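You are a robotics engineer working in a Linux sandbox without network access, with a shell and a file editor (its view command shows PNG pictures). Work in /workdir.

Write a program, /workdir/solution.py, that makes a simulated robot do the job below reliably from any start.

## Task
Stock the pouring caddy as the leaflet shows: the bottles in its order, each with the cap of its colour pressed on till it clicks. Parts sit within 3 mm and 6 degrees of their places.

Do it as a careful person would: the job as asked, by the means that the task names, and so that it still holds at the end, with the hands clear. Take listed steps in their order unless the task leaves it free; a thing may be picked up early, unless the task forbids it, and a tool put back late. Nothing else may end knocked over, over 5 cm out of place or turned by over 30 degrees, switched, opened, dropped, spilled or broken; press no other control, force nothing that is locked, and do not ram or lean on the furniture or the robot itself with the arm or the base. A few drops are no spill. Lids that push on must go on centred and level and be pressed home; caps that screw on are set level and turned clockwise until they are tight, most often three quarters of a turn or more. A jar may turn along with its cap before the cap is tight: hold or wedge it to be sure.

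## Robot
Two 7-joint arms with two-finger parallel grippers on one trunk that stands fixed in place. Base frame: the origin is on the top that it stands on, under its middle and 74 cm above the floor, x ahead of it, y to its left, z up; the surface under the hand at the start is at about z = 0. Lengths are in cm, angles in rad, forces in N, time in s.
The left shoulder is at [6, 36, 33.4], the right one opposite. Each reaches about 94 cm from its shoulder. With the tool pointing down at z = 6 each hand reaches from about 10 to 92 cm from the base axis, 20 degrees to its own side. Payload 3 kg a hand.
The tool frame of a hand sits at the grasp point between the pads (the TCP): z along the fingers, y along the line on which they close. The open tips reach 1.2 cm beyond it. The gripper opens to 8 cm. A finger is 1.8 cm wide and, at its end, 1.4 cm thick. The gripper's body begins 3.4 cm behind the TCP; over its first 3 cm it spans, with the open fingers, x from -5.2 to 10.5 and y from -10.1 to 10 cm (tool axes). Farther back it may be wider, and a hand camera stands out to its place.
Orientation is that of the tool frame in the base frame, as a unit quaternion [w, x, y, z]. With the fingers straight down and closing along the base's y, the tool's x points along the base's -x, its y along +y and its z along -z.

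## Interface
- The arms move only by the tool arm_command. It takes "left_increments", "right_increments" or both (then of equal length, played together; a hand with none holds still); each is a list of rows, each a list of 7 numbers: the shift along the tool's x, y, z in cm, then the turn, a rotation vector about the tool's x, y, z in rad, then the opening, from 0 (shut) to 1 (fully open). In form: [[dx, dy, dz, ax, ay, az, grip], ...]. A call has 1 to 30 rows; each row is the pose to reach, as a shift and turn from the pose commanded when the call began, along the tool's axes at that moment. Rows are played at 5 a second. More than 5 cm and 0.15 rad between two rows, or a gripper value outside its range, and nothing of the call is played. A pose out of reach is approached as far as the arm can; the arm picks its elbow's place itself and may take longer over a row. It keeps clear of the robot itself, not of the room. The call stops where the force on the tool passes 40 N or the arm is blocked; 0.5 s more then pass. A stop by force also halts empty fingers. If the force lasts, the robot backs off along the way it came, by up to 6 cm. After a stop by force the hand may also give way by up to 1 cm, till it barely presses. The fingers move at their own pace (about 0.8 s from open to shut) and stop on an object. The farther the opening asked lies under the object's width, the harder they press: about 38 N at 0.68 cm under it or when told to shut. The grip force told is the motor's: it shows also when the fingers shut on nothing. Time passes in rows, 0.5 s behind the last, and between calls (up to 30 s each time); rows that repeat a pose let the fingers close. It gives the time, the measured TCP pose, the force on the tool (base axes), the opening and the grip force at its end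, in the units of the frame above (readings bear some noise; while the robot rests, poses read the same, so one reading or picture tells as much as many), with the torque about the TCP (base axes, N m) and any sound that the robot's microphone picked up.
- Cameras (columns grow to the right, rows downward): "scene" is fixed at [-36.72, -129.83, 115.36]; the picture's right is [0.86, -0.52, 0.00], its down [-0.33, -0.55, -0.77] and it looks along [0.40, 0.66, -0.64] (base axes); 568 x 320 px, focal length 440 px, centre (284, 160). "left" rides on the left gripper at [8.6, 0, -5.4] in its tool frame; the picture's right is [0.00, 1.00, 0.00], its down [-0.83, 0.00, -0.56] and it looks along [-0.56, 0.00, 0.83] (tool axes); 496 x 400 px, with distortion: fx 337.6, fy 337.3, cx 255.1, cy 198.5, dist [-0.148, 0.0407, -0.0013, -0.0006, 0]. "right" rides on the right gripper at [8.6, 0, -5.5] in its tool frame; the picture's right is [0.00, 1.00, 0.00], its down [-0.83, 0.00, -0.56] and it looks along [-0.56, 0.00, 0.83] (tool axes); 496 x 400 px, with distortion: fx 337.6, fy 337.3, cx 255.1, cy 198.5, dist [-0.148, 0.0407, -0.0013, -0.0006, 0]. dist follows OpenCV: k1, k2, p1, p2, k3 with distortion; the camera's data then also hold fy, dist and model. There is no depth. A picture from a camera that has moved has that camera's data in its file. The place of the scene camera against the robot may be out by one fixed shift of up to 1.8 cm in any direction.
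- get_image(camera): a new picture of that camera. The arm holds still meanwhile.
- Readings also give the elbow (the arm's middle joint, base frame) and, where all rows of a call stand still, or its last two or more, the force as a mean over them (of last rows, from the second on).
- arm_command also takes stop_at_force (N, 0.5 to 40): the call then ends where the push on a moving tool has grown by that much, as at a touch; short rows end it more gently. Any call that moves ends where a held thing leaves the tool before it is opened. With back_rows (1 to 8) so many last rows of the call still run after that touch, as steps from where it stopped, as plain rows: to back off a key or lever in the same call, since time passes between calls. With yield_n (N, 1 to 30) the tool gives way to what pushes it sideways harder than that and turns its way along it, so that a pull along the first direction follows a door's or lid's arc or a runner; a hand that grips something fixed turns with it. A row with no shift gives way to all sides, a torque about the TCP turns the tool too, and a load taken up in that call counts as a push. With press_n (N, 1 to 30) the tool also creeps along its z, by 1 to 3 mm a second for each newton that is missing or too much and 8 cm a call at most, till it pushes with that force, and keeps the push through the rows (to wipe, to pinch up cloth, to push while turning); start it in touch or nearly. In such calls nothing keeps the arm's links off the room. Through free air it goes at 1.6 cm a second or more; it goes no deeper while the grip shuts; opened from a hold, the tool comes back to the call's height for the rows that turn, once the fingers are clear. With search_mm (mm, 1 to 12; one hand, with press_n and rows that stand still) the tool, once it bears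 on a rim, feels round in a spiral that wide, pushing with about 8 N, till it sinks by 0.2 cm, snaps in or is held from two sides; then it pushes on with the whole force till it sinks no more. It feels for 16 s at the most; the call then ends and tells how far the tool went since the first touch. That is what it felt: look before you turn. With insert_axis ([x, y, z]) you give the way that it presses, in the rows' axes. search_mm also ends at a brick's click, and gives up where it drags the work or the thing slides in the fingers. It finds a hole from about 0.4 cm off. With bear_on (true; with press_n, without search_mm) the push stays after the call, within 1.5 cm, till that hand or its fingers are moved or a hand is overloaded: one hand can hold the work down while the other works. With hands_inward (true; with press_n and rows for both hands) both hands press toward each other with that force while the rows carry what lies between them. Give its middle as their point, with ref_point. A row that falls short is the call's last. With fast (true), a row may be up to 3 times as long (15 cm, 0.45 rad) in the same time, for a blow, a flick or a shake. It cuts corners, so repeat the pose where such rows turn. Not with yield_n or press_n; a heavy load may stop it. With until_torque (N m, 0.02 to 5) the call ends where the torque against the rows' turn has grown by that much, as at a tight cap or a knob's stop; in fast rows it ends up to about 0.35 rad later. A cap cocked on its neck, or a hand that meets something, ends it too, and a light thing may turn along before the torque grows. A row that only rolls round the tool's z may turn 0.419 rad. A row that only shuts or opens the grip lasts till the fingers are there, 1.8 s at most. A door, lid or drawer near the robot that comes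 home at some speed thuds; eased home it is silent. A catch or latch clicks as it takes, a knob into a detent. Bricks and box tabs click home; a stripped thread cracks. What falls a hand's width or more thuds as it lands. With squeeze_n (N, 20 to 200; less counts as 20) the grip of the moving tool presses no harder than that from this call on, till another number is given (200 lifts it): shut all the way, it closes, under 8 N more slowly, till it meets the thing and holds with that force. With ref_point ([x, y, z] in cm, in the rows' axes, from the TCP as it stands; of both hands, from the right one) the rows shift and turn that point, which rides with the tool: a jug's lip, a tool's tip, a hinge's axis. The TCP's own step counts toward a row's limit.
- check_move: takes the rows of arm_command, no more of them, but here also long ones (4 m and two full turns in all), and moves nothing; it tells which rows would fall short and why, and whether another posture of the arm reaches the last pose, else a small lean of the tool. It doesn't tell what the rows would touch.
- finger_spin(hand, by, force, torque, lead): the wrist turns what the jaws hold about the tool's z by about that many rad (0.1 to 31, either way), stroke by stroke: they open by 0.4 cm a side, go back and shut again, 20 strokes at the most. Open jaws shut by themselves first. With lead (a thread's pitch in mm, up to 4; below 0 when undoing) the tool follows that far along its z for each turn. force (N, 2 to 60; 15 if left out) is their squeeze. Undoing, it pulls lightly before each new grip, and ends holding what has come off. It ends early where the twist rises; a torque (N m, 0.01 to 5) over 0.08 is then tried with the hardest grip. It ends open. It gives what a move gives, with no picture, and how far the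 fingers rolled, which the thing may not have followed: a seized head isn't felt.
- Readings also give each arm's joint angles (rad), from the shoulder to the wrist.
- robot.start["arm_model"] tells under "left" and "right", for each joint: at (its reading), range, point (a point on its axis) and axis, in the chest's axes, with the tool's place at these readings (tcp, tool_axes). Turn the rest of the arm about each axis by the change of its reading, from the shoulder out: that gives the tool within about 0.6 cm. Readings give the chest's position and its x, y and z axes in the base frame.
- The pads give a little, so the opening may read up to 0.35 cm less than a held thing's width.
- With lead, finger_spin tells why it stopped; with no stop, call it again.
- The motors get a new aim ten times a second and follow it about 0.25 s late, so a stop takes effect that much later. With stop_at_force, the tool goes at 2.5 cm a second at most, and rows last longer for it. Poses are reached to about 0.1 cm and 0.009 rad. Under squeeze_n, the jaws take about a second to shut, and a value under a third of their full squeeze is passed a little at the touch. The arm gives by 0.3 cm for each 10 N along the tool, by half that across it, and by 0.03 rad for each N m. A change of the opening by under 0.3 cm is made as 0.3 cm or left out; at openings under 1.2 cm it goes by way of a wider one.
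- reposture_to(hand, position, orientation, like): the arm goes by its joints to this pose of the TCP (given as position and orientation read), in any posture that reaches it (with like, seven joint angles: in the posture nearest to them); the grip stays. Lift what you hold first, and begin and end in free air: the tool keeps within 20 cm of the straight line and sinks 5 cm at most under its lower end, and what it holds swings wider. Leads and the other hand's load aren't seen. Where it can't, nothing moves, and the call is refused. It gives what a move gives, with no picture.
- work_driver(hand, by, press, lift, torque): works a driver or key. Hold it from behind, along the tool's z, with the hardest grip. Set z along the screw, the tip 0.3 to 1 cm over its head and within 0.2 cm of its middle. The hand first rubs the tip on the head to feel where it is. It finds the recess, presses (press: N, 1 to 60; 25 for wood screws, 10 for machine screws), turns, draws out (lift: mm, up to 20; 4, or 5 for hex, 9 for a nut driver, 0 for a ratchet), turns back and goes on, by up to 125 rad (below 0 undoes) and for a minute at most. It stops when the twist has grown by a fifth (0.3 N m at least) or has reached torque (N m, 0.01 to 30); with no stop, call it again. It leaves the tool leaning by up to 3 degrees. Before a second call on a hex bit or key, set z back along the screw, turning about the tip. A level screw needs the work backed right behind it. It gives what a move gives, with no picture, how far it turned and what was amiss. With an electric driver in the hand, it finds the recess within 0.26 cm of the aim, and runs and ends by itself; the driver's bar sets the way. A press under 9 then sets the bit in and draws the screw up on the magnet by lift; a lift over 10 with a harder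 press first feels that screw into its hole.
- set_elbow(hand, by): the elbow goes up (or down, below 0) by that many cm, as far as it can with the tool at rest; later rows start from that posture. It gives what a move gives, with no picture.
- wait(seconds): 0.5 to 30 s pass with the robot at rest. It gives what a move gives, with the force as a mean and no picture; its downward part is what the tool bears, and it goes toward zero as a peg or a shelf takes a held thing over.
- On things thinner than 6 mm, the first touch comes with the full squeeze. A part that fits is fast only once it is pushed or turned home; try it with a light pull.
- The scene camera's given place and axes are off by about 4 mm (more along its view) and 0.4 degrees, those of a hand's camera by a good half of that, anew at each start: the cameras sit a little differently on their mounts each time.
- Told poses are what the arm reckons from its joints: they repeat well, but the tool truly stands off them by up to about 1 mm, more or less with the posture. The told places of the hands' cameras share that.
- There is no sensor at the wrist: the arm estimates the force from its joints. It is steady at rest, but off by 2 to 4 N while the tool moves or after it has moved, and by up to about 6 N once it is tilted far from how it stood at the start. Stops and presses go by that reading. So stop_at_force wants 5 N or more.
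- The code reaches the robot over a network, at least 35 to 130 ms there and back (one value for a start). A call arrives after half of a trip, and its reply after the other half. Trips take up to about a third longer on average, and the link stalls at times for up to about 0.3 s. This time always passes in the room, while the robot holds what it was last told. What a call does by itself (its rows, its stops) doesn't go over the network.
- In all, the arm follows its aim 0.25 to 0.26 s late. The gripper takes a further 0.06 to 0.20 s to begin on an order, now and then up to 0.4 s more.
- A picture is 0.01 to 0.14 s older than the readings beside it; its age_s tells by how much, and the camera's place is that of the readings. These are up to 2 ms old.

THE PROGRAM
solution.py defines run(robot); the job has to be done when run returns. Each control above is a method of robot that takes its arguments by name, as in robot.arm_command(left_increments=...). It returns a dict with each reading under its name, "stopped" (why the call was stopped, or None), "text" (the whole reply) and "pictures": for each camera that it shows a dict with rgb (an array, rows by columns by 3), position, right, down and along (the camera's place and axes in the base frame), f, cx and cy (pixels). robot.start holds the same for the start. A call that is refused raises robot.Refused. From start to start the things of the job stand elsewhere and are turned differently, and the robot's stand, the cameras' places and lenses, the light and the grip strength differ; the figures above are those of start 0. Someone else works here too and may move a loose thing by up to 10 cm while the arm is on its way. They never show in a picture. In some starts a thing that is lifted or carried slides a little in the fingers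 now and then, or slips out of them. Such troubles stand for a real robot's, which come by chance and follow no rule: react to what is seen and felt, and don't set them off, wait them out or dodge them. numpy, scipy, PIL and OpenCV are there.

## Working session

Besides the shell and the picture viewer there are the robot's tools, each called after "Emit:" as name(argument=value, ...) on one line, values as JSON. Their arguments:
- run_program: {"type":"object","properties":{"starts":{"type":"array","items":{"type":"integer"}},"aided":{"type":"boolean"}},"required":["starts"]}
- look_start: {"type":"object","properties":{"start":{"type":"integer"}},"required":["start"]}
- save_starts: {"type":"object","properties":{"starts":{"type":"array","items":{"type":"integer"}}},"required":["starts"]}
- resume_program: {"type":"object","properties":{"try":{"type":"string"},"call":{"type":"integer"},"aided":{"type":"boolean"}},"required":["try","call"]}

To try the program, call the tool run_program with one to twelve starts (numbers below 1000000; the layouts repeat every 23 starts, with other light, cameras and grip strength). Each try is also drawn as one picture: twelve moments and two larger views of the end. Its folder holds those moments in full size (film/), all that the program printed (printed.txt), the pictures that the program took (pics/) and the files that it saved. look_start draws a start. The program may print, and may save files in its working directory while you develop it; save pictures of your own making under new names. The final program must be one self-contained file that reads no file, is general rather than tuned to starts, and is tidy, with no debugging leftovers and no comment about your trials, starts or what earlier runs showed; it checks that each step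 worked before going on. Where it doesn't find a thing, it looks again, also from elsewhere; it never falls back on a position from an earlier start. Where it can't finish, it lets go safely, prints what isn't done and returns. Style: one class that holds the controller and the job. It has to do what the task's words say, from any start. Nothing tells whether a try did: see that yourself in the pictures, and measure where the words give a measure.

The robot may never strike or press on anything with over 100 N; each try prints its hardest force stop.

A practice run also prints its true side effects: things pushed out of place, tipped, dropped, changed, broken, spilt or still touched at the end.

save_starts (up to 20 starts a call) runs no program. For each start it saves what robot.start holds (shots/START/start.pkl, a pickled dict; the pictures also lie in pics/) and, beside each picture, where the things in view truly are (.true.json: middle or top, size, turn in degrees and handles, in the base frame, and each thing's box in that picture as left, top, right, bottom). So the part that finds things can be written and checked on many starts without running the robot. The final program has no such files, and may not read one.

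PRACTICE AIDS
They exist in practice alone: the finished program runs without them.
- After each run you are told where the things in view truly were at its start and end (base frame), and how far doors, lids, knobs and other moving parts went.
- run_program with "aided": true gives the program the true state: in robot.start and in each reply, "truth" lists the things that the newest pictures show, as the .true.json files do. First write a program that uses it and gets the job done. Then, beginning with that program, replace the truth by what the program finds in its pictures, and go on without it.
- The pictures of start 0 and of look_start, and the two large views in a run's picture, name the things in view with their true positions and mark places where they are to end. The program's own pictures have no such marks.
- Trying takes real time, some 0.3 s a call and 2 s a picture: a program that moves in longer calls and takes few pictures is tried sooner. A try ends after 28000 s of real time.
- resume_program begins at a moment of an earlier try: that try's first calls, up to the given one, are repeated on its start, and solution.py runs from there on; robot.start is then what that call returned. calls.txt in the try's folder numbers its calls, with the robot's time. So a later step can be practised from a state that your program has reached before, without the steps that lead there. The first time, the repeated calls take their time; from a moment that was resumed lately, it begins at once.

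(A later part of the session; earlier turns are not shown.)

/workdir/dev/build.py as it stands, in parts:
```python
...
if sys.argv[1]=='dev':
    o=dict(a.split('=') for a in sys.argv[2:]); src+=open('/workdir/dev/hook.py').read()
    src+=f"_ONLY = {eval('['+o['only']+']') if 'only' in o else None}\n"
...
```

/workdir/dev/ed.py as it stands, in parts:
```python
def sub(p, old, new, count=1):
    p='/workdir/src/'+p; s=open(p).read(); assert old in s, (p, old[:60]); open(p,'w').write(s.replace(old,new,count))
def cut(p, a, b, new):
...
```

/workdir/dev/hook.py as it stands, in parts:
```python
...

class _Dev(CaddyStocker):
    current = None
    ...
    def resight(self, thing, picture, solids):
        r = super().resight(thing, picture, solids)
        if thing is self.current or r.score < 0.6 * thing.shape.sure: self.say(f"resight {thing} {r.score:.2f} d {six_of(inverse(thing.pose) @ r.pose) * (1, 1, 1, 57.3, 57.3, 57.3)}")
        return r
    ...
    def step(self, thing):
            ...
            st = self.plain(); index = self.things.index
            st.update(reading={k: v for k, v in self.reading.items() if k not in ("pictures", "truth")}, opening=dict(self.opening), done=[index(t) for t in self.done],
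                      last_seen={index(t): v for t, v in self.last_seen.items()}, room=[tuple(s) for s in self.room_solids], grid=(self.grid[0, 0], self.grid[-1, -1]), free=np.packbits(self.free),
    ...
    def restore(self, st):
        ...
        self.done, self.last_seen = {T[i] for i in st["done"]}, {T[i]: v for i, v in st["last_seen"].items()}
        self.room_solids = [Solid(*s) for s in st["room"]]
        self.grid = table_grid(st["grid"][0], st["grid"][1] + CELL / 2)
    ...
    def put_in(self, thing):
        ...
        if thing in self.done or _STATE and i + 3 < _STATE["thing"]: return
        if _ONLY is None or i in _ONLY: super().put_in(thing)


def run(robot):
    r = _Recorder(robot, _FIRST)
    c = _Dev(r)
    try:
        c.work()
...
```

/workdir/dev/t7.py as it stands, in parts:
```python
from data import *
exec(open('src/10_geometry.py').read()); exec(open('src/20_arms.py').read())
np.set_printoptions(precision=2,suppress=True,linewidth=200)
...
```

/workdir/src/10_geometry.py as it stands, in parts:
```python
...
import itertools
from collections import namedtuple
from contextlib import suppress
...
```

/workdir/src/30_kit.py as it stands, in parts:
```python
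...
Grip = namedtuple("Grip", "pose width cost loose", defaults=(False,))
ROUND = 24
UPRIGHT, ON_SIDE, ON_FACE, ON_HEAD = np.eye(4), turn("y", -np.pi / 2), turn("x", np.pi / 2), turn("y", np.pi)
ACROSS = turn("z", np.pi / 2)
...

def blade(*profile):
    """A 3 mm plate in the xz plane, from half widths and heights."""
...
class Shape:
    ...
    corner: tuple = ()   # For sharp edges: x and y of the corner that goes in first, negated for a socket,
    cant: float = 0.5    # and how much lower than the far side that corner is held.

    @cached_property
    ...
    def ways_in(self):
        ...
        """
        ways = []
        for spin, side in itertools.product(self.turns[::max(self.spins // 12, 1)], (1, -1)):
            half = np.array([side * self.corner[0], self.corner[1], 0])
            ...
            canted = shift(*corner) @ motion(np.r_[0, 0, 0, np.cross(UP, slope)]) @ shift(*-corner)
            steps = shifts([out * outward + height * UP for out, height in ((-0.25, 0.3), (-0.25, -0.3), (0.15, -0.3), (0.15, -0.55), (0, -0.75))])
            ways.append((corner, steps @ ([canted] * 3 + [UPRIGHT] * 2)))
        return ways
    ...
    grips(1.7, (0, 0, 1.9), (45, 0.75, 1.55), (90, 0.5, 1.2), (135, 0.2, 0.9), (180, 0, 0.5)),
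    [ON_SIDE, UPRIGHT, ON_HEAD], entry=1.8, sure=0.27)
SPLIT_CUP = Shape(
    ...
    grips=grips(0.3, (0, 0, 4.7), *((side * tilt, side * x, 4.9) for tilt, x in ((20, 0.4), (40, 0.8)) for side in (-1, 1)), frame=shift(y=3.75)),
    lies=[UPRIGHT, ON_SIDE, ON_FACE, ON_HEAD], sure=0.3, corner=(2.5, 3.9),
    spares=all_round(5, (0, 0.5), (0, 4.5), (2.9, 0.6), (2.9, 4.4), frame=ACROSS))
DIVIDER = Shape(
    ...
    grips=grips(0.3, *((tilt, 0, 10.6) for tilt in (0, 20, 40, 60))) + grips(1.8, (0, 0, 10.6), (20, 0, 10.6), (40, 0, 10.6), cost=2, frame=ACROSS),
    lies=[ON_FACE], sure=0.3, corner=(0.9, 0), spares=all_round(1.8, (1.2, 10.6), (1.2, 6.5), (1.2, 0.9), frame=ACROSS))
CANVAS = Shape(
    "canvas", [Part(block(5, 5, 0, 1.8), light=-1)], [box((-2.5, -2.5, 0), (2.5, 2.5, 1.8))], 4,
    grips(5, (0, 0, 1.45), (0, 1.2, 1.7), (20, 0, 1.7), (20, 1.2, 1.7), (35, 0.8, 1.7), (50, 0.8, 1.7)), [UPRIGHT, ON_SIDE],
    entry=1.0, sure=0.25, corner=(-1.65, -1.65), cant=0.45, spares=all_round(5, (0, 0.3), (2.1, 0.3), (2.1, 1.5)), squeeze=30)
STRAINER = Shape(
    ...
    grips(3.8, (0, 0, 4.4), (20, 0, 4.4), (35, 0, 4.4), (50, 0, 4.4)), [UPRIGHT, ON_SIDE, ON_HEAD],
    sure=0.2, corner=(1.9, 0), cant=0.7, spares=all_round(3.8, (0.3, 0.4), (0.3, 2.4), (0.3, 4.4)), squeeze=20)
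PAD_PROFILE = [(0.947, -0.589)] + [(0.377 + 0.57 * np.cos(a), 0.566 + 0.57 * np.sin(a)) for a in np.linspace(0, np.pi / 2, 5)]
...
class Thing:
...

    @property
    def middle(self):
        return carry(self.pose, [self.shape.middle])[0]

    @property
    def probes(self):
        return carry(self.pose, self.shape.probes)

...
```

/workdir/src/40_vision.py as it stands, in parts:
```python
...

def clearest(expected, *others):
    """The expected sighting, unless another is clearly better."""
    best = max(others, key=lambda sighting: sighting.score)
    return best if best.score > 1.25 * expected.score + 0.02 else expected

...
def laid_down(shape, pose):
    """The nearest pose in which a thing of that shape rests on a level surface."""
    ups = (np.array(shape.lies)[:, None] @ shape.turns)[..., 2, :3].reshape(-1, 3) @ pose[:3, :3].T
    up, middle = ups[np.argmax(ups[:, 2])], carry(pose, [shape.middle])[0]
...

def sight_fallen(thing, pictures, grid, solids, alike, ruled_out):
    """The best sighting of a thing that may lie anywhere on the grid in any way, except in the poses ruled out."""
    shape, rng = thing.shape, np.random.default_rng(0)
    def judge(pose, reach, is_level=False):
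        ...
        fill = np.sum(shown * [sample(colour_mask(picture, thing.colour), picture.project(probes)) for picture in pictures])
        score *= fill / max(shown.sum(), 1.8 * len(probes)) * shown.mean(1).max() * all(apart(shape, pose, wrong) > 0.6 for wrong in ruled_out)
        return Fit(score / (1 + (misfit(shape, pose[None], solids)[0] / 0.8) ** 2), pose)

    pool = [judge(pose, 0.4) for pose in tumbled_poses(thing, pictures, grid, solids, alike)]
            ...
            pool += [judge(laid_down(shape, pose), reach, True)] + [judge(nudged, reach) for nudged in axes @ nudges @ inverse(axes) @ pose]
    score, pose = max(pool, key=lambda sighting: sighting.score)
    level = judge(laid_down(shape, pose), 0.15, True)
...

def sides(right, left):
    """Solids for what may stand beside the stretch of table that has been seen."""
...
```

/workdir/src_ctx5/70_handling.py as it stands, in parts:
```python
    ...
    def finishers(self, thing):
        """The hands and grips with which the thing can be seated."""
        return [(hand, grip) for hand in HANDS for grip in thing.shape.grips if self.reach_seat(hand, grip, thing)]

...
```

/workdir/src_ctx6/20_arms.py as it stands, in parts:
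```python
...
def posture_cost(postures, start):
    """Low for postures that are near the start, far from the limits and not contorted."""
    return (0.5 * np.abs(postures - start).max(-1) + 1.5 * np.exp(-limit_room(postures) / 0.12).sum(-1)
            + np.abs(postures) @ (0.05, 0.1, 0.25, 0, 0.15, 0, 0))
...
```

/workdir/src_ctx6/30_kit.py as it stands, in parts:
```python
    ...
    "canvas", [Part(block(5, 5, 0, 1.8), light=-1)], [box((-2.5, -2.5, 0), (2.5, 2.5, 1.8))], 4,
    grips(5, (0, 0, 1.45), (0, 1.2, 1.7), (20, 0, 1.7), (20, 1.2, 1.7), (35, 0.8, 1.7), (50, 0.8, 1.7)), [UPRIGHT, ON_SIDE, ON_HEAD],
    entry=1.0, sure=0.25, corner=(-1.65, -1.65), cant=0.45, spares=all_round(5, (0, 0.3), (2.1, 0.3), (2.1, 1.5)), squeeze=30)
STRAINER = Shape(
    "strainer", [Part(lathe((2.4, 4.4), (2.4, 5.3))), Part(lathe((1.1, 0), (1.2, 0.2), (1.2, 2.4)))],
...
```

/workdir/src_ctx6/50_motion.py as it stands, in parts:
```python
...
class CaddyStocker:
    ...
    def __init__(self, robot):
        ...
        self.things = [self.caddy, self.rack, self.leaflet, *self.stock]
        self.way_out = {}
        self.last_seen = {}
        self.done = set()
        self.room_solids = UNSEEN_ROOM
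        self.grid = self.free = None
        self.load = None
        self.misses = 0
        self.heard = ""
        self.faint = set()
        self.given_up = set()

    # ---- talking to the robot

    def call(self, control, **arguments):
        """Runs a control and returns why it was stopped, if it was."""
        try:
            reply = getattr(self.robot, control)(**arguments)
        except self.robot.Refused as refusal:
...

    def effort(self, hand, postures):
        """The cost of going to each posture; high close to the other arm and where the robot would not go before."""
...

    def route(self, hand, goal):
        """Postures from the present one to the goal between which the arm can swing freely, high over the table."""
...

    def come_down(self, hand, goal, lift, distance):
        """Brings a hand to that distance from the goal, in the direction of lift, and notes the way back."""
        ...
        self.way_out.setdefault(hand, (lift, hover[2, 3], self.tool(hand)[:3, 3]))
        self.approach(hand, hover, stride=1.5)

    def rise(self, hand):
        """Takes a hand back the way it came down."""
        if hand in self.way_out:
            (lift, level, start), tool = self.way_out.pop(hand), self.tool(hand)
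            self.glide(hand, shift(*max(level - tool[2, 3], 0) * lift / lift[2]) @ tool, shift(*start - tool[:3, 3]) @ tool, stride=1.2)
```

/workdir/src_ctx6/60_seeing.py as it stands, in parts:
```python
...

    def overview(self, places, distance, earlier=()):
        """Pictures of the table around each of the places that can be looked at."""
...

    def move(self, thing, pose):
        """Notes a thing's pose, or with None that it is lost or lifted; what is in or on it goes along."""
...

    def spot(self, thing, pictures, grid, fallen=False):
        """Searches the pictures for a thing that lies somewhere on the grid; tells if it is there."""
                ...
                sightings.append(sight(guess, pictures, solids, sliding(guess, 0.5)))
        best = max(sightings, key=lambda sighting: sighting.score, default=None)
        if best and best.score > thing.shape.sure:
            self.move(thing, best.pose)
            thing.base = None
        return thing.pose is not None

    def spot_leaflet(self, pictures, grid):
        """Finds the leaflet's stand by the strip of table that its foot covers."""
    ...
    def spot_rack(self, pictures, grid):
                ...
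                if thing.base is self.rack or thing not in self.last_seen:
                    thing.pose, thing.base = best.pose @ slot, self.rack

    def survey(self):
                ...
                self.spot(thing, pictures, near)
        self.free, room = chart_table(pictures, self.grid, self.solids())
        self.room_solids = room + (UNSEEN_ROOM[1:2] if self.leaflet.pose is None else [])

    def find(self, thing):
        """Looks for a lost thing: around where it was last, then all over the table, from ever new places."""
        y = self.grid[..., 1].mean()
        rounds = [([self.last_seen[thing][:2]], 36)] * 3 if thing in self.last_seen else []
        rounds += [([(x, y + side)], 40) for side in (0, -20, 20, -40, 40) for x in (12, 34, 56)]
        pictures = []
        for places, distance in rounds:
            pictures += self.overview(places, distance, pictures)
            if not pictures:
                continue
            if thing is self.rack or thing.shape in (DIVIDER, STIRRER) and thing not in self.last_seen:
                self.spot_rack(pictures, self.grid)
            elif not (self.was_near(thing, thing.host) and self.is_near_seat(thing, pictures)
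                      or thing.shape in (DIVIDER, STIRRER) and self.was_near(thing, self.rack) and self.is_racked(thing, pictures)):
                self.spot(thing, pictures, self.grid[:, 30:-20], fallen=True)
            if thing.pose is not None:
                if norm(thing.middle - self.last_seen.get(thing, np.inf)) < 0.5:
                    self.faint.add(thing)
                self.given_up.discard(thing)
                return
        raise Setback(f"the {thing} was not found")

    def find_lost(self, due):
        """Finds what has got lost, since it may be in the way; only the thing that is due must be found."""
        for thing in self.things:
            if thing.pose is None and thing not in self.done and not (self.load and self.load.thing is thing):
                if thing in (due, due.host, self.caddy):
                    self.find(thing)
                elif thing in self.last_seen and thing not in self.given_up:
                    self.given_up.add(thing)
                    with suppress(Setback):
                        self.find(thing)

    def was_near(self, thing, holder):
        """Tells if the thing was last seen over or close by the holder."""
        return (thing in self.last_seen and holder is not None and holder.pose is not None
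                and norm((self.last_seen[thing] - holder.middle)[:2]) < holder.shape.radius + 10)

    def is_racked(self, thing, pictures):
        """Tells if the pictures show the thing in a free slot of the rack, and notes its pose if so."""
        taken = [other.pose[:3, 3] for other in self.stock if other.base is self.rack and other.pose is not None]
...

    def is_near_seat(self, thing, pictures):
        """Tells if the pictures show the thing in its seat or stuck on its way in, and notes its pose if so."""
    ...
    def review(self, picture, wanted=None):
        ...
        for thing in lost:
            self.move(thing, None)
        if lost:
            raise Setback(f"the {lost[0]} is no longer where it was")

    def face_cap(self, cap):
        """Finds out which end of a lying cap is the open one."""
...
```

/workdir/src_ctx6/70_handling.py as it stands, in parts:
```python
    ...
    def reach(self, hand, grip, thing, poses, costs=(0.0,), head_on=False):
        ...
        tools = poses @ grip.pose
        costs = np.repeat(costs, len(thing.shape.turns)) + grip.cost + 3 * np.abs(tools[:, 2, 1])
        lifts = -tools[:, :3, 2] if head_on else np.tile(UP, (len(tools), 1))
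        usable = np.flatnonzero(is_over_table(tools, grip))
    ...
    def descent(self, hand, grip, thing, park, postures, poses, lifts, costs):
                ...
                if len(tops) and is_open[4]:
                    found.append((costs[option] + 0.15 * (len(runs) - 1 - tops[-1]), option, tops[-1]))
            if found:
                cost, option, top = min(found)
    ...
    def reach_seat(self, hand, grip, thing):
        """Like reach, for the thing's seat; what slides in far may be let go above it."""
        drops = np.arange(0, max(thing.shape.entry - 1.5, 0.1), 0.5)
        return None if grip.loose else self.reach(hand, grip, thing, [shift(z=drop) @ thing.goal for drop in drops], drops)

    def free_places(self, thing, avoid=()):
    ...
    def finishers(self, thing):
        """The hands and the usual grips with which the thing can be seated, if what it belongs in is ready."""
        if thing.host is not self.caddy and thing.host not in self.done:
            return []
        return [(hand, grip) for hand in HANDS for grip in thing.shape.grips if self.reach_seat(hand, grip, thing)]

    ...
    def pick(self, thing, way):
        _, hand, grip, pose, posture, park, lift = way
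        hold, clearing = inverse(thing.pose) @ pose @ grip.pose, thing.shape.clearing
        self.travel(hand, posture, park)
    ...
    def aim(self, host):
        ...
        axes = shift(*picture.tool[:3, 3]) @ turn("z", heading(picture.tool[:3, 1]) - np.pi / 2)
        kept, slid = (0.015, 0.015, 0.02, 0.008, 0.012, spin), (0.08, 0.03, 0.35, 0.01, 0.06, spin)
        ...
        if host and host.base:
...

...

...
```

```bash
cd /workdir && cp -r src src_ctx7 && cat > /tmp/e1.py <<'E'
import sys; sys.path.insert(0,'/workdir/dev')
from ed import *
K,V,M,S,H,J='30_kit.py','40_vision.py','50_motion.py','60_seeing.py','70_handling.py','80_job.py'
sub('10_geometry.py','from collections import namedtuple','from collections import defaultdict, namedtuple')
# ---- kit
sub(K,'''ROUND = 24
''','''# A hollow thing has the same outline in so many poses turned about its y. Its mouth tells them apart:
# the points inside are darker than those on the rim by more than shade.
Mouth = namedtuple("Mouth", "twins rim inside shade", defaults=(0.15,))
ROUND = 24
''')
sub(K,'''def blade(''','''def border(width, depth, height):
    """Points round a rectangle."""
    ring = lathe((1, 0))
    return ring / np.abs(ring).max(1, keepdims=True) * (width / 2, depth / 2, 0) + height * UP


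def blade(''')
sub(K,'''    cant: float = 0.5    # and how much lower than the far side that corner is held.
''','''    cant: float = 0.7    # and how much lower than the far side that corner is held.
    mouth: Mouth = None
''')
sub(K,'''        ways = []
''','''        ways, dip = [], 0.65 * self.cant
''')
sub(K,'''            steps = shifts([out * outward + height * UP for out, height in ((-0.25, 0.3), (-0.25, -0.3), (0.15, -0.3), (0.15, -0.55), (0, -0.75))])
''','''            steps = shifts([out * outward - depth * UP for out, depth in ((-0.3, -0.3), (-0.3, dip), (0.2, dip), (0.2, dip + 0.25), (0, dip + 0.45))])
''')
sub(K,'''entry=1.8, sure=0.27)''','''entry=1.8, sure=0.27, mouth=Mouth(2, lathe((0.65, 0)), lathe((0.2, 0))))''')
sub(K,'''sure=0.3, corner=(2.5, 3.9),
''','''sure=0.3, corner=(2.5, 3.9), mouth=Mouth(4, border(4.7, 7.5, 5), border(3.4, 6.2, 5)),
''')
sub(K,'''sure=0.3, corner=(0.9, 0),''','''sure=0.3, corner=(0.9, 0), cant=0.6,''')
sub(K,'''(50, 0.8, 1.7)), [UPRIGHT, ON_SIDE],
    entry=1.0, sure=0.25, corner=(-1.65, -1.65), cant=0.45, spares=''','''(50, 0.8, 1.7)), [UPRIGHT, ON_SIDE, ON_HEAD],
    entry=1.0, sure=0.25, corner=(-1.65, -1.65), cant=0.45, mouth=Mouth(2, border(4.1, 4.1, 0), border(1.6, 1.6, 0)),
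    spares=''')
sub(K,'''corner=(1.9, 0), cant=0.7, spares=''','''corner=(1.9, 0), mouth=Mouth(2, lathe((1.76, 4.8)), lathe((1.2, 4.8)), 0.03),
    spares=''')
sub(K,'''    @property
    def goal(self):''','''    @property
    def is_level(self):
        """Tells if it is taken to lie in one of its rests."""
        return np.isclose(np.array(self.shape.lies)[:, 2, 2], self.pose[2, 2], 0, 1e-6).any()

    @property
    def goal(self):''')
# ---- vision
sub(V,'''def clearest(expected, *others):
    """The expected sighting, unless another is clearly better."""
    best = max(others, key=lambda sighting: sighting.score)
''','''def best_of(sightings):
    return max(sightings, key=lambda sighting: sighting.score, default=Fit(0.0, None))


def clearest(expected, *others):
    """The expected sighting, unless another is clearly better."""
    best = best_of(others)
''')
sub(V,'''    ups = (np.array(shape.lies)[:, None] @ shape.turns)[''','''    turns = turn("z", around(720)) if shape.spins == ROUND else shape.turns
    ups = (np.array(shape.lies)[:, None] @ turns)[''')
sub(V,'''alike, ruled_out):
    """The best sighting of a thing that may lie anywhere on the grid in any way, except in the poses ruled out."""''','''alike, doubted):
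    """The best sighting of a thing that may lie anywhere on the grid in any way; the doubted poses count less."""''')
sub(V,'''shown.mean(1).max() * all(apart(shape, pose, wrong) > 0.6 for wrong in ruled_out)
''','''shown.mean(1).max()
        score *= 0.7 ** sum(apart(shape, pose, other) < 1 for other in doubted)
''')
cut(V,'''    score, pose = max(pool, key''','''def sides(''','''    score, pose = best_of(pool)
    level = best_of(judge(laid_down(shape, pose), reach, True) for reach in (0.15, 0.4))
    return Fit(score, level.pose if level.score > np.interp(apart(shape, pose, level.pose), (0.5, 2), (0.6, 1)) * score else pose)


def openness(picture, thing, solids):
    """Above 0 if the picture has a mouth where the thing's should be, below if it has a closed face; 0 if it does not show that side."""
    _, rim, inside, shade = thing.shape.mouth
    points = carry(thing.pose, np.vstack([rim, inside]))
    if unit(picture.eye - points.mean(0)) @ unit(points.mean(0) - thing.middle) < 0.35 or picture.shows(points, solids).mean() < 0.9:
        return 0.0
    brightness = picture.tones(points)[:, 2]
    return np.percentile(brightness[:len(rim)], 30) - np.median(brightness[len(rim):]) - shade


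''')
# ---- motion
sub('20_arms.py','''    return (0.5 * np.abs(postures - start).max(-1) + 1.5 * np.exp(-limit_room(postures) / 0.12).sum(-1)''','''    return (0.5 * np.abs(postures - start).max(-1) + 1.5 * np.exp(-limit_room(postures) / 0.12).sum(-1)''')
cut(M,'''        self.way_out = {}''','''    # ---- talking''','''        self.room_solids = UNSEEN_ROOM
        self.grid = self.free = None         # Points on the table, and which of them have nothing strange on them.
        self.way_out = {}                    # For a hand that is down, how it came there.
        self.load = None
        self.last_seen = {}
        self.missed = defaultdict(list)      # For a thing, the poses in which the fingers did not get it.
        self.faced = set()                   # Hollow things of which it is known where their mouths are.
        self.faint = set()                   # Things that are hard to see, so that not seeing them means little.
        self.given_up = set()                # Lost things that have been searched for in vain.
        self.done = set()
        self.setbacks = self.misses = 0      # Setbacks with the thing that is due, and since the last pick.
        self.heard = ""

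''')
cut(M,'''    def effort(self''','''    def route(''','''    def aversion(self, hand, postures):
        """High for postures at a joint's limit, close to the other arm, and where the robot would not go before."""
        palms = carry(link_frames(hand, postures)[:, 8], [(0, 0, -9)])[:, 0]
        costs = 3 * ramp(-norm((palms - ARM_FOOT[OTHER[hand]][:3, 3])[:, :2]), -22, 8) + 4 * np.exp(-limit_room(postures) / 0.04).sum(1)
        return costs + sum(4 * (np.abs(postures - shunned).max(1) < 0.4) for shunned in self.shunned[hand])

    def effort(self, hand, postures):
        """The cost of going to each posture."""
        is_other_parked = self.is_at(OTHER[hand], self.parks(OTHER[hand])[0])
        return posture_cost(postures, self.posture(hand)) + self.aversion(hand, postures) + 0.5 * (not is_other_parked)

''')
sub(M,'''    def come_down(self, hand, goal, lift, distance):''','''    def come_down(self, hand, goal, lift, distance, **options):''')
sub(M,'''self.approach(hand, hover, stride=1.5)''','''self.approach(hand, hover, stride=1.5, **options)''')
cut(M,'''            (lift, level, start), tool = self.way_out.pop''',None,'''            (lift, level, start), tool = self.way_out.pop(hand), self.tool(hand)
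            goals = shift(*max(level - tool[2, 3], 0) * lift / lift[2]) @ tool, shift(*start - tool[:3, 3]) @ tool
            if "left the tool" in (self.glide(hand, *goals, stride=1.2) or ""):
                self.glide(hand, *(goal for goal in goals if goal[2, 3] > self.tool(hand)[2, 3] - 0.3), stride=1.2)

''')
E
python3 /tmp/e1.py && cat > /tmp/e2.py <<'E'
import sys; sys.path.insert(0,'/workdir/dev')
from ed import *
K,V,M,S,H,J='30_kit.py','40_vision.py','50_motion.py','60_seeing.py','70_handling.py','80_job.py'
cut(S,'''    def overview(''','''    def move(''','''    def overview(self, places, distance, slants=(0, 0.25, 0.5), earlier=()):
        """Pictures of the table around each of the places that can be looked at."""
        pictures = []
        for place in places:
            points = table_grid(np.subtract(place, 0.4 * distance), np.add(place, 0.45 * distance), 0.1 * distance).reshape(-1, 3)
            with suppress(Setback):
                pictures.append(self.look(points, distance, slants, earlier=earlier))
        return pictures

    def look_round(self, place, earlier=()):
        """Pictures of the table around a place from above and from two sides, other than the earlier ones."""
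        pictures = []
        for slants in ((0, 0.25, 0.4), (0.5, 0.7), (0.5, 0.7)):
            pictures += self.overview([place], 38, slants, [*earlier, *pictures])
        return pictures

''')
cut(S,'''    def spot(self''','''    def spot_leaflet''','''    def note(self, thing, sighting, base=None):
        """Takes a sighting for true if it is clear enough, and tells if it is; less will do in the thing's seat."""
        is_clear = sighting.score > thing.shape.sure * (0.7 if base and base is thing.host else 1)
        if is_clear:
            self.move(thing, sighting.pose)
            thing.base = base
        return is_clear

    def spot(self, thing, pictures, grid):
        """Searches the pictures for a thing in its usual rest somewhere on the grid; tells if it is there."""
        solids = self.solids(thing)
        guesses = [replace(thing, pose=pose) for pose in likely_poses(thing, thing.shape.rests[0], pictures, grid, solids, 3)]
        return self.note(thing, best_of(sight(guess, pictures, solids, sliding(guess, 0.5)) for guess in guesses))

''')
sub(S,'''        best = max(sightings, key=lambda sighting: sighting.score, default=None)
        if best and best.score > RACK.sure:
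            self.rack.pose = best.pose
            for''','''        if self.note(self.rack, best_of(sightings)):
            for''')
sub(S,'''thing.pose, thing.base = best.pose @ slot, self.rack''','''thing.pose, thing.base = self.rack.pose @ slot, self.rack''')
sub(S,'''        self.free, room = chart''','''        self.faced = {thing for thing in self.stock if thing.shape is not CAP}
        self.free, room = chart''')
cut(S,'''    def find(self''',None,'''    def find(self, thing):
        """Looks for a lost thing: around where it was last, then all over the table, from ever new sides."""
        y, last = self.grid[..., 1].mean(), self.last_seen.get(thing)
        places = [] if last is None else [last[:2]] * 2
        pictures = []
        for place in places + [(x, y + side) for side in (0, 34, -34) for x in (52, 20)]:
            pictures += self.look_round(place, pictures)
            if pictures:
                self.locate(thing, pictures[-6:], table_grid(np.subtract(place, 24), np.add(place, 24)))
            if thing.pose is not None:
                if last is not None and norm(thing.middle - last) < 0.5:
                    self.faint.add(thing)
                self.faced.discard(thing)
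                self.given_up.discard(thing)
                return
        self.missed[thing].clear()
        self.given_up.add(thing)
        raise Setback(f"the {thing} was not found")

    def locate(self, thing, pictures, grid):
        """Notes where the pictures show a lost thing: in its seat, in the rack, or anyhow and anywhere on the grid."""
        if thing is self.caddy:
            self.spot(thing, pictures, self.grid)
        elif thing is self.rack or thing.shape in (DIVIDER, STIRRER) and thing not in self.last_seen:
            self.spot_rack(pictures, self.grid)
        else:
            alike = [solid for other in self.things if other.colour == thing.colour and other.pose is not None for solid in other.solids]
            seated, racked = self.sight_seated(thing, pictures), self.sight_racked(thing, pictures)
            best = clearest(best_of((seated, racked)), sight_fallen(thing, pictures, grid, self.solids(), alike, self.missed[thing]))
            if best is seated or best is racked:
                self.note(thing, best, thing.host if best is seated else self.rack)
            elif self.note(thing, best) and self.caddy.pose is not None:
                is_sunk = Solids(self.caddy.solids).room(carry(best.pose[None], thing.shape.skin), np.zeros(1)) < -0.5
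                thing.base = self.caddy if is_sunk and abs(best.pose[2, 2]) > 0.95 else None

    def find_lost(self, due):
        """Finds what has got lost, since it may be in the way; only the thing that is due must be found."""
        for thing in self.things:
            if thing.pose is None and not (self.load and self.load.thing is thing):
                if thing in (due, self.caddy):
                    self.find(thing)
                elif thing in self.last_seen and thing not in self.done | self.given_up:
                    with suppress(Setback):
                        self.find(thing)

    def sight_racked(self, thing, pictures):
        """The best sighting of the thing in a free slot of the rack."""
        slots = self.rack.pose @ RACK_SLOTS if self.rack.pose is not None and thing.shape in (DIVIDER, STIRRER) else ()
        taken = [other.pose[:3, 3] for other in self.stock if other.base is self.rack and other.pose is not None]
        return best_of(self.resight(replace(thing, pose=slot, base=self.rack), pictures, self.solids())
                       for slot in slots if all(norm(slot[:3, 3] - foot) > 2 for foot in taken))

    def sight_seated(self, thing, pictures):
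        """The best sighting of the thing in its seat or stuck on its way in."""
        def at(height, aside, along):
            spread = aside, aside, along, aside / 4, aside / 4, 0.02 * (thing.shape.spins < ROUND)
            return sight(replace(thing, pose=shift(z=height) @ thing.goal), pictures, self.solids(thing), spread)

        if not self.is_ready(thing):
            return best_of(())
        return clearest(best_of(at(0, aside, 0.05) for aside in (0.06, 0.12)), *(at(share * thing.shape.entry, 0.12, 0.4) for share in (0.5, 1)))

    def resight(self, thing, pictures, solids):
        """Looks for a thing close to where it is taken to be: leaning in the rack, slid on a level surface, or askew."""
        if thing.base is self.rack:
            return sight(thing, pictures, solids, (0.08, 0.04, 0.04, 0.025, 0.012, 0.01), thing.pose, TRUST)
        if thing.is_level:
            return sight(thing, pictures, solids, sliding(thing, 0.3), trust=TRUST)
        askew, level = sight(thing, pictures, solids, *tumbling(thing, 0.15), TRUST), laid_down(thing.shape, thing.pose)
        if thing.base or apart(thing.shape, thing.pose, level) > 1:
            return askew
        return clearest(self.resight(replace(thing, pose=level), pictures, solids), askew)

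    def review(self, picture, wanted):
        """Refits the wanted thing and the loose ones in a picture, and notices those that are gone from their places."""
        lost = []
        for thing in self.things:
            if thing.pose is None or thing is self.leaflet or thing.base and thing is not wanted:
                continue
            solids = self.solids(thing) + (self.held().solids if self.load else [])
            shown = picture.shows(thing.probes, solids)
            least = 0.7 if thing is not wanted else 0.05 if thing is self.caddy else 0.3
            if shown.mean() > least and norm(picture.eye - thing.middle) < 40:
                found = self.resight(thing, [picture], solids)
                is_bare = likeness(picture.tones(thing.probes[shown]), "wood").mean() > 0.6
                if found.score > 0.5 * thing.shape.sure:
                    self.move(thing, found.pose)
                elif shown.mean() > 0.7 and not thing.base and thing not in self.faint and (thing is wanted or is_bare):
                    lost.append(thing)
        for thing in lost:
            self.move(thing, None)
        if lost:
            raise Setback(f"the {lost[0]} is no longer where it was")

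    def face(self, thing):
        """Finds out on which side a hollow thing has its mouth, by looking at the sides that may have it."""
        shape, pictures = thing.shape, []
        twins = shift(*shape.middle) @ turn("y", around(shape.mouth.twins)) @ shift(*-shape.middle)
        evidence, headings = np.zeros(len(twins)), around(24)
        for _ in range(5):
            doubtful = twins[evidence > evidence.max() - 0.1]
            outwards = unit(carry(thing.pose @ doubtful, shape.mouth.rim).mean(1) - thing.middle)
            is_facing = ((turn("z", headings) @ turn("y", -0.7))[:, :3, 2] @ outwards.T).max(1) > 0.5
            if len(doubtful) == 1 or not is_facing.any():
                break
            pictures.append(self.look(thing.probes, 27, (0.6, 0.75), headings[is_facing], [thing], pictures))
            self.review(pictures[-1], thing)
            evidence += [openness(pictures[-1], replace(thing, pose=thing.pose @ twin), self.solids(thing)) for twin in twins]
        thing.pose = thing.pose @ twins[np.argmax(evidence)]
        self.faced.add(thing)

''')
# ---- handling
sub(H,'''+ grip.cost + 3 * np.abs(tools[:, 2, 1])
''','''+ grip.cost + 3 * np.abs(tools[:, 2, 1]) + self.rng.uniform(0, 0.7 * self.setbacks)
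''')
sub(H,'''                    found.append((costs[option] + 0.15 * (len(runs) - 1 - tops[-1]), option, tops[-1]))
''','''                    sums = costs[option] + 0.15 * (len(runs) - 1 - tops) + self.aversion(hand, path[tops])
                    found.append((sums.min(), option, tops[np.argmin(sums)]))
''')
sub(H,'''        drops = np.arange(0, max(thing.shape.entry - 1.5, 0.1), 0.5)
        return None if grip.loose else self.reach(hand, grip, thing, [shift(z=drop) @ thing.goal for drop in drops], drops)
''','''        if grip.loose or not self.is_ready(thing):
            return None
        drops = np.arange(0, max(thing.shape.entry - 1.5, 0.1), 0.5)
        return self.reach(hand, grip, thing, [shift(z=drop) @ thing.goal for drop in drops], drops)
''')
sub(H,'''can be seated, if what it belongs in is ready."""
        if thing.host is not self.caddy and thing.host not in self.done:
            return []
''','''can be seated."""
''')
sub(H,'''        hold, clearing = inverse''','''        hold, clearing = inverse''')
sub(H,'''        self.move(thing, None)
        thing.base, self.misses = None, 0
        self.check_load()
        self.rise(hand)
''','''        self.missed[thing].append(thing.pose)
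        self.move(thing, None)
        thing.base, self.misses = None, 0
        self.check_load()
        self.missed[thing].clear()
        self.rise(hand)
''')
sub(H,'''(0.08, 0.03, 0.35, 0.01, 0.06, spin)''','''(0.08, 0.03, 0.5, 0.01, 0.06, spin)''')
sub(H,'''        self.review(picture, host)
''','''        self.review(picture, self.caddy)
''')
sub(H,'''- 0.1 * norm((corners - grip.pose[:3, 3])[:, :2]))''','''- 0.1 * norm((corners - grip.pose[:3, 3])[:, :2]) + self.rng.uniform(0, 0.7 * self.misses, len(gaps)))''')
s=open('/workdir/src/'+H).read()
s=s.replace('''        self.misses += 1
        raise''','''        raise''').replace('''            self.misses += 1
            raise''','''            raise''')
open('/workdir/src/'+H,'w').write(s)
sub(H,'''self.misses % 3 < 2:''','''self.misses != 2:''')
sub(H,'''        self.set_fingers(hand, opening_for(self.load.grip))
        self.load = None
        self.move(thing, thing.goal if host else pose)
        thing.base = host
        self.rise(hand)
        self.set_fingers(hand, FULL_GAP)
''','''        self.release(thing.goal if host else pose, host)

    def release(self, pose, base):
        """Lets go of the load, which is in that pose, and takes the hand up."""
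        thing, hand, grip = self.load
        self.set_fingers(hand, opening_for(grip))
        self.load, thing.base = None, base
        self.move(thing, pose)
        self.rise(hand)
        self.set_fingers(hand, FULL_GAP)

    def let_go(self):
        """Sets the load down as it is held: on a free place if the arm gets there, else where it is."""
        thing, hand, grip = self.load
        grounded = shift(z=-carry(self.held().pose, thing.shape.points)[:, 2].min()) @ self.held().pose
        centred = shift(*-self.held().middle[:2]) @ grounded
        poses = [shift(*place) @ turn("z", angle) @ centred for place in self.free_places(thing)[:4] for angle in around(4)]
        with suppress(Setback):
            if put := poses and self.reach(hand, grip, thing, poses, np.zeros(len(poses))):
                self.travel(hand, put.posture, put.park)
                grounded = put.pose
        with suppress(Setback):
            self.come_down(hand, grounded @ grip.pose, UP, 0, stop_at_force=7)
        self.release(self.held().pose, None)
        self.move(thing, None)
''')
sub(H,'''(not seat or self.misses > 1)''','''(not seat or self.misses > 2)''')
cut(J,'''    def is_seated''','''    def is_seated''','''    def is_ready(self, thing):
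        """Tells if what the thing belongs in or on is in its own place."""
        return thing.host.pose is not None and (thing.host is self.caddy or thing.host in self.done)

''')
cut(J,'''    def step(''','''    def start_up''','''    def check_seats(self, things, pictures):
        """Counts those of the things as done that the pictures show in their seats; the others are stuck or lost."""
        for thing in things:
            if not self.note(thing, self.sight_seated(thing, pictures), thing.host):
                self.move(thing, None)
            if self.is_seated(thing):
                self.done.add(thing)
                self.move(thing, thing.goal)
            else:
                self.done.discard(thing)

    def step(self, thing):
        """Takes the thing one move nearer to its seat."""
        self.find_lost(thing)
        if not self.load and thing.shape.mouth and thing not in self.faced:
            self.face(thing)
        if self.is_seated(thing):
            self.done.add(thing)
            return
        if not self.load:
            self.take(thing)
        hand, is_due = self.load.hand, self.load.thing is thing
        self.deliver(thing)
        if is_due and thing.base and thing not in self.done:
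            self.move(thing, None)
            picture = self.picture(hand)
            self.review(picture, self.caddy)
            self.check_seats([thing], [picture])

    def put_in(self, thing):
        """Works on a thing until it is in its seat, cannot be found or has been tried often enough."""
        self.setbacks = 0
        for _ in range(ATTEMPTS):
            try:
                self.step(thing)
            except Setback as setback:
                print(f"{thing}: {setback}")
                self.setbacks, self.misses = self.setbacks + 1, self.misses + 1
                self.recover()
            if thing in self.done or {thing, self.caddy} & self.given_up:
                break
        if self.load:
            self.let_go()

    def inspect(self):
        """Checks that all that has been put in the caddy is still in its seat; a cap has been checked by its click."""
        if pictures := self.caddy.pose is not None and self.look_round(self.caddy.middle[:2]):
            self.note(self.caddy, sight(self.caddy, pictures, self.solids(self.caddy), sliding(self.caddy, 0.3)))
            self.check_seats([thing for thing in self.stock if thing in self.done and thing.shape is not CAP], pictures)

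''')
cut(J,'''    def work(''','''def run(''','''    def work(self):
        try:
            self.start_up()
            self.survey()
            for _ in range(PASSES):
                self.given_up.clear()
                for thing in self.stock:
                    if thing not in self.done and (thing.host is self.caddy or thing.host in self.done):
                        self.put_in(thing)
                self.inspect()
                if self.done == set(self.stock):
                    break
            for hand in HANDS:
                self.park(hand, self.parks(hand)[0])
        except Setback as setback:
            print(f"Stopped: {setback}")
            if self.load:
                self.let_go()
        for thing in self.stock:
            if thing not in self.done:
                print(f"Not done: the {thing} is not in its place.")


''')
E
python3 /tmp/e2.py && python3 dev/build.py final && python3 dev/lint.py solution.py
```

```text
1868 lines
unknown attrs {'FAR'}
```

```bash
cd /workdir && cat > /tmp/e3.py <<'E'
import sys; sys.path.insert(0,'/workdir/dev')
from ed import *
K,V,M,S,H,J='30_kit.py','40_vision.py','50_motion.py','60_seeing.py','70_handling.py','80_job.py'
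cut(M,'''        """Takes a hand back the way''',None,'''        """Takes a hand back the way it came down, also if its load slips out meanwhile."""
        if hand in self.way_out:
            lift, level, start = self.way_out.pop(hand)
            for _ in range(2):
                tool = self.tool(hand)
                goals = shift(*max(level - tool[2, 3], 0) * lift / lift[2]) @ tool, shift(*start - tool[:3, 3]) @ tool
                if "left the tool" not in (self.glide(hand, *goals, stride=1.2) or ""):
                    break

''')
cut(J,'''    def check_seats''','''    def step(''','''    def check_seat(self, thing, pictures):
        """Counts the thing as done if the pictures show it in its seat; else it is stuck or lost."""
        self.done.discard(thing)
        if not self.note(thing, self.sight_seated(thing, pictures), thing.host):
            self.move(thing, None)
        elif self.is_seated(thing):
            self.done.add(thing)
            self.move(thing, thing.goal)

''')
sub(J,'self.check_seats([thing], [picture])','self.check_seat(thing, [picture])')
sub(J,'''            self.check_seats([thing for thing in self.stock if thing in self.done and thing.shape is not CAP], pictures)
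''','''            for thing in self.stock:
                if thing in self.done and thing.shape is not CAP and self.is_ready(thing):
                    self.check_seat(thing, pictures)
''')
p='/workdir/dev/hook.py'; s=open(p).read()
i=s.index('    def is_near_seat'); j=s.index('    def step(')
s=s[:i]+'''    def check_seat(self, thing, pictures):
        super().check_seat(thing, pictures)
        self.say("seated", thing, thing in self.done, _scores[-1], self._fit.pose is not None and six_of(inverse(thing.goal) @ self._fit.pose) * (1, 1, 1, 57.3, 57.3, 57.3), self.err(thing) if len(pictures) == 1 else "")

    def sight_seated(self, thing, pictures):
        self._fit = super().sight_seated(thing, pictures); return self._fit

    def locate(self, thing, pictures, grid):
        t = _time.process_time(); _scores.append(None); super().locate(thing, pictures, grid)
        self.say("locate", thing, _scores[-1], thing.pose is not None and f"{thing.middle} lean {np.degrees(lean(thing.pose)):.0f} level {thing.is_level} base {thing.base}", self.err(thing), f"cpu {_time.process_time() - t:.0f}")

    def face(self, thing):
        _open.clear(); old = thing.pose; super().face(thing)
        self.say("face", thing, np.array(_open), f"lean {np.degrees(lean(old)):.0f} -> {np.degrees(lean(thing.pose)):.0f}", self.err(thing))

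    def inspect(self):
        print(f"== [{self.robot.n}] inspect"); self.current = None; super().inspect()

'''+s[j:]
s=s.replace('''class _Dev(''','''_openness, _open = openness, []
def openness(*a):
    _open.append(_openness(*a)); return _open[-1]


class _Dev(''')
s=s.replace("done=[index(t) for t in self.done],","done=[index(t) for t in self.done], faced=[index(t) for t in self.faced],")
s=s.replace("        self.room_solids = [Solid","        self.faced = {T[i] for i in st['faced']} if 'faced' in st else {t for t in self.stock if t.shape is not CAP}\n        self.room_solids = [Solid")
s=s.replace('''        if _ONLY is None or i in _ONLY: super().put_in(thing)
''','''        if _ONLY is None or i in _ONLY: super().put_in(thing)

    def work(self):
        global PASSES
        if _ONLY is not None: PASSES = 1
        super().work()
''')
s=s.replace("if thing is self.current or r.score < 0.6 * thing.shape.sure:","if thing is self.current or r.score < 0.6 * thing.shape.sure or thing is self.caddy and norm((r.pose - thing.pose)[:3, 3]) > 0.15:")
open(p,'w').write(s)
open('/workdir/dev/e4.py','w').write('''
_rise, _pick = _Dev.rise, _Dev.pick
_dropped, _rng = set(), None
def _slip(self, hand, way):
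    g = self.load.grip.width; self.opening[hand] = g + 0.7
    self.play(hand, [np.r_[self.tool(hand)[:3, :3].T @ way * k, 0, 0, 0] for k in (1, 2, 3, 3)]); self.set_fingers(hand, 0); self.say("SLIP at", self.held().middle)
def _rise2(self, hand):
    global _rng
    _rng = _rng or np.random.default_rng(int(abs(self.caddy.middle[1]) * 1000))
    if self.load and self.load.thing not in _dropped and hand in self.way_out:
        _dropped.add(self.load.thing)
        if _rng.uniform() < _SHARE[self.load.thing.shape.name]:
            (lift, level, start), tool = self.way_out[hand], self.tool(hand)
            a, b = shift(*max(level - tool[2, 3], 0) * lift / lift[2]) @ tool, shift(*start - tool[:3, 3]) @ tool
            way = (b - a)[:3, 3]; self.glide(hand, a, shift(*way * _rng.uniform(0.3, 0.65)) @ a, stride=1.2)
            _slip(self, hand, unit(way) * 0.8)
    _rise(self, hand)
_Dev.rise = _rise2
_SHARE = {"bottle": 0.5, "cap": 0.35, "split cup": 1, "divider": 0.6, "stirrer": 0.6, "canvas": 1, "strainer": 1, "measuring cup": 1}
''')
E
python3 /tmp/e3.py && python3 dev/build.py final && python3 dev/lint.py solution.py; cat dev/lib.py | head -30; cd dev; export OMP_NUM_THREADS=1 OPENBLAS_NUM_THREADS=1; bash t40.sh
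```

```text
1870 lines
unknown attrs {'FAR'}
import sys,glob; sys.path.insert(0,'/workdir/dev')
from data import *
exec(compile(''.join(open(_f).read() for _f in sorted(glob.glob('/workdir/src/[0-9]*.py'))),'/workdir/dev/all.py','exec')); open('/workdir/dev/all.py','w').write(''.join(open(_f).read() for _f in sorted(glob.glob('/workdir/src/[0-9]*.py'))))
np.set_printoptions(precision=2,suppress=True,linewidth=220)
KINDS={'pouring caddy':(CADDY,'brown',0),'split cup':(SPLIT_CUP,'white',90),'cup divider':(DIVIDER,'teal',90),'paint stirrer':(STIRRER,'table',0),'measuring cup':(MEASURING_CUP,'sky',0),'flower strainer':(STRAINER,'pink',0),'small black canvas':(CANVAS,'black',0)}
def true_thing(t):
    n=t['name']
    if n.endswith('paint bottle'): sh,c,a=BOTTLE,n.split()[0],0
    elif n.endswith('spout cap'): sh,c,a=CAP,n.split()[0],0
    elif n in KINDS: sh,c,a=KINDS[n]
    else: return None
    return Thing(sh,c,shift(*t['centre'])@turn('z',np.radians(t['yaw']+a))@turn('y',-np.radians(t['tilt']) if t['tilt']>20 else 0)@shift(*-sh.middle))
def true_things(s): return [t for t in map(true_thing,truth(s)) if t]
def tool_of(rd,h):
    T=shift(*rd[h+'_position']); T[:3,:3]=Rotation.from_quat(np.roll(rd[h+'_orientation'],-1)).as_matrix(); return T
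def pictures_of(log,mounts=None):
    out=[]
    for i,c,p,rd,_ in pics(log):
        if c=='scene': continue
        T=tool_of(rd,c); o=OTHER[c]
        P=Picture(p,c,T,(mounts or {}).get(c,CAMERA),finger_solids(T,rd[c+'_finger_gap'])+TRUNK+arm_solids(o,np.array(rd[o+'_joint angles']))+arm_solids(c,np.array(rd[c+'_joint angles']),False)[:12])
        P.balance([]); P.index=i; P.rd=rd; out.append(P)
    return out
def draw(P,things,solids=(),sc=2,crop=None,col=(0,255,0)):
    im=cv2.resize(P.data['rgb'],None,fx=sc,fy=sc,interpolation=cv2.INTER_CUBIC); al=[]
    for t in things:
        pts,n,_=outline(P,t,solids); uv=(P.project(pts)+.5)*sc-.5 if len(pts) else np.zeros((0,2)); al.append(uv)
        for u in uv: cv2.circle(im,tuple(np.int32(u*16)),12,col,-1,shift=4)
    if crop:
        c=np.vstack(al).mean(0).astype(int); im=cv2.copyMakeBorder(im,crop,crop,crop,crop,0)[c[1]:c[1]+2*crop,c[0]:c[0]+2*crop]
1 0 bottle L 0.38 [ 31.2 -38.3   1.8] tilt 90| [-0.   0.1 -0. ] 90 10s
1 10 cap L 0.39 [13.1 -6.8  0.8] tilt 90| 8s
1 19 stirrer A 0.46 [35.5 18.9  2.7] tilt 114| [-0.1  0.   0.2] 66 8s
1 18 stirrer L 0.36 [ 21.5 -24.6   0.2] tilt 90| [ 1.1  0.2 -0. ] 90 6s
1 17 measuring cup L 0.33 [44.5 29.4  2.4] tilt 0| 8s
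1 14 divider A 0.61 [30.3 15.8  6.2] tilt 1| 8s
1 13 divider L 0.64 [29.6 26.3  0.2] tilt 90| 6s
1 12 split cup L 0.60 [ 44.5 -19.4   2.5] tilt 0| 9s
5 3 bottle L 0.55 [8.3 5.8 1.8] tilt 90| [-0. -0. -0.] 90 10s
6 3 bottle L 0.49 [37.5  2.   5. ] tilt 90| [-0.  -0.   0.1] 90 10s
6 6 cap L 0.53 [34.  -9.6  0.8] tilt 90| 6s
6 18 stirrer L 0.76 [39.2 16.3  3.4] tilt 90| [-0.   0.1  0.2] 94 6s
6 17 measuring cup L 0.48 [15.5 14.1  1.9] tilt 90| [-0.1  0.1  0. ] 90 7s
6 15 canvas A 0.09 [27.2 24.8  5.8] tilt 137| [0.6 4.9 1.8] 180 8s
6 14 divider L 0.66 [44.4 30.8  0.2] tilt 90| 6s
6 13 divider A 0.55 [19.5  2.3  3.2] tilt 1| [ 0.  -0.1 -0.1] 1 6s
6 12 split cup L 0.57 [ 41.9 -10.3   2.5] tilt 0| [-0.   0.1  0. ] 0 9s
8 1 bottle L 0.36 [34.2 -1.9  1.8] tilt 90| [-0.1  0.  -0. ] 90 9s
8 9 cap L 0.55 [17.6 12.8  4. ] tilt 90| 8s
8 19 stirrer L 0.50 [ 35.8 -28.    0.2] tilt 90| [-0. -0. -0.] 90 6s
8 16 strainer L 0.45 [33.7  1.7  1.8] tilt 74| [-0.  0.  0.] 75 8s
13 10 cap L 0.52 [25.3 46.   0.8] tilt 90| 7s
13 13 divider A 0.72 [40.3  9.7  2. ] tilt 124| [-0.   0.   0.1] 123 6s
10 5 bottle L 0.26 [34.2 -0.5  8.1] tilt 0| [-0.   0.1  0.1] 0 11s
10 8 cap L 0.60 [16.  16.4  0.8] tilt 90| 7s
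10 19 stirrer L 0.43 [46.4 -5.8  0.2] tilt 90| 7s
10 18 stirrer L 0.49 [38.2 16.1  0.2] tilt 90| [ 0.2  0.1 -0. ] 90 7s
10 17 measuring cup A 0.64 [32.9 25.8  4.9] tilt 130| [-0.   0.   0.1] 50 9s
10 16 strainer L 0.41 [14.4 -6.1  2.7] tilt 180| [ 0.  -0.1 -0. ] 180 7s
10 15 canvas L 0.54 [34.4 34.6  0.9] tilt 180| [0.  0.1 0. ] 0 7s
10 14 divider A 0.54 [ 63.6 -16.4   2. ] tilt 88| [-0.  -0.  -0.2] 90 5s
10 13 divider L 0.67 [ 27.2 -25.3   0.2] tilt 90| [ 0.  0. -0.] 90 6s
10 12 split cup A 0.54 [39.6 34.7  4.9] tilt 76| [ 0.   0.  -0.1] 76 10s
16 17 measuring cup L 0.60 [ 32.5 -27.5   1.9] tilt 90| [-0.  -0.1  0. ] 90 7s
16 16 strainer L 0.44 [31.5 31.4  1.8] tilt 74| [-0.1 -0.1  0. ] 74 8s
16 14 divider L 0.57 [42.6 12.2  0.2] tilt 90| [ 0.  -0.1 -0. ] 90 7s
16 12 split cup L 0.65 [33.8 -7.6  5.7] tilt 0| [-0.1  0.   0.1] 0 10s
18 1 bottle L 0.31 [31.7 -4.5  8.1] tilt 0| [ 0.  -0.   0.1] 0 11s
18 10 cap L 0.42 [23.8  3.3  4. ] tilt 90| 8s
18 19 stirrer A 0.53 [33.2 -1.5  4.1] tilt 66| 7s
18 18 stirrer A 0.55 [ 27.1 -15.4   2.2] tilt 109| 6s
18 17 measuring cup A 0.55 [34.1  3.6  4.9] tilt 127| [-0.   0.1  0.2] 54 9s
18 12 split cup L 0.59 [44.9 17.6  5. ] tilt 0| [-0.1  0.1 -0.1] 90 9s
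20 13 divider L 0.77 [36.6 13.6  3.4] tilt 90| 7s
```

```bash
cd /workdir && python3 dev/build.py dev exp=dev/e4.py
```

```text
2091 lines
```

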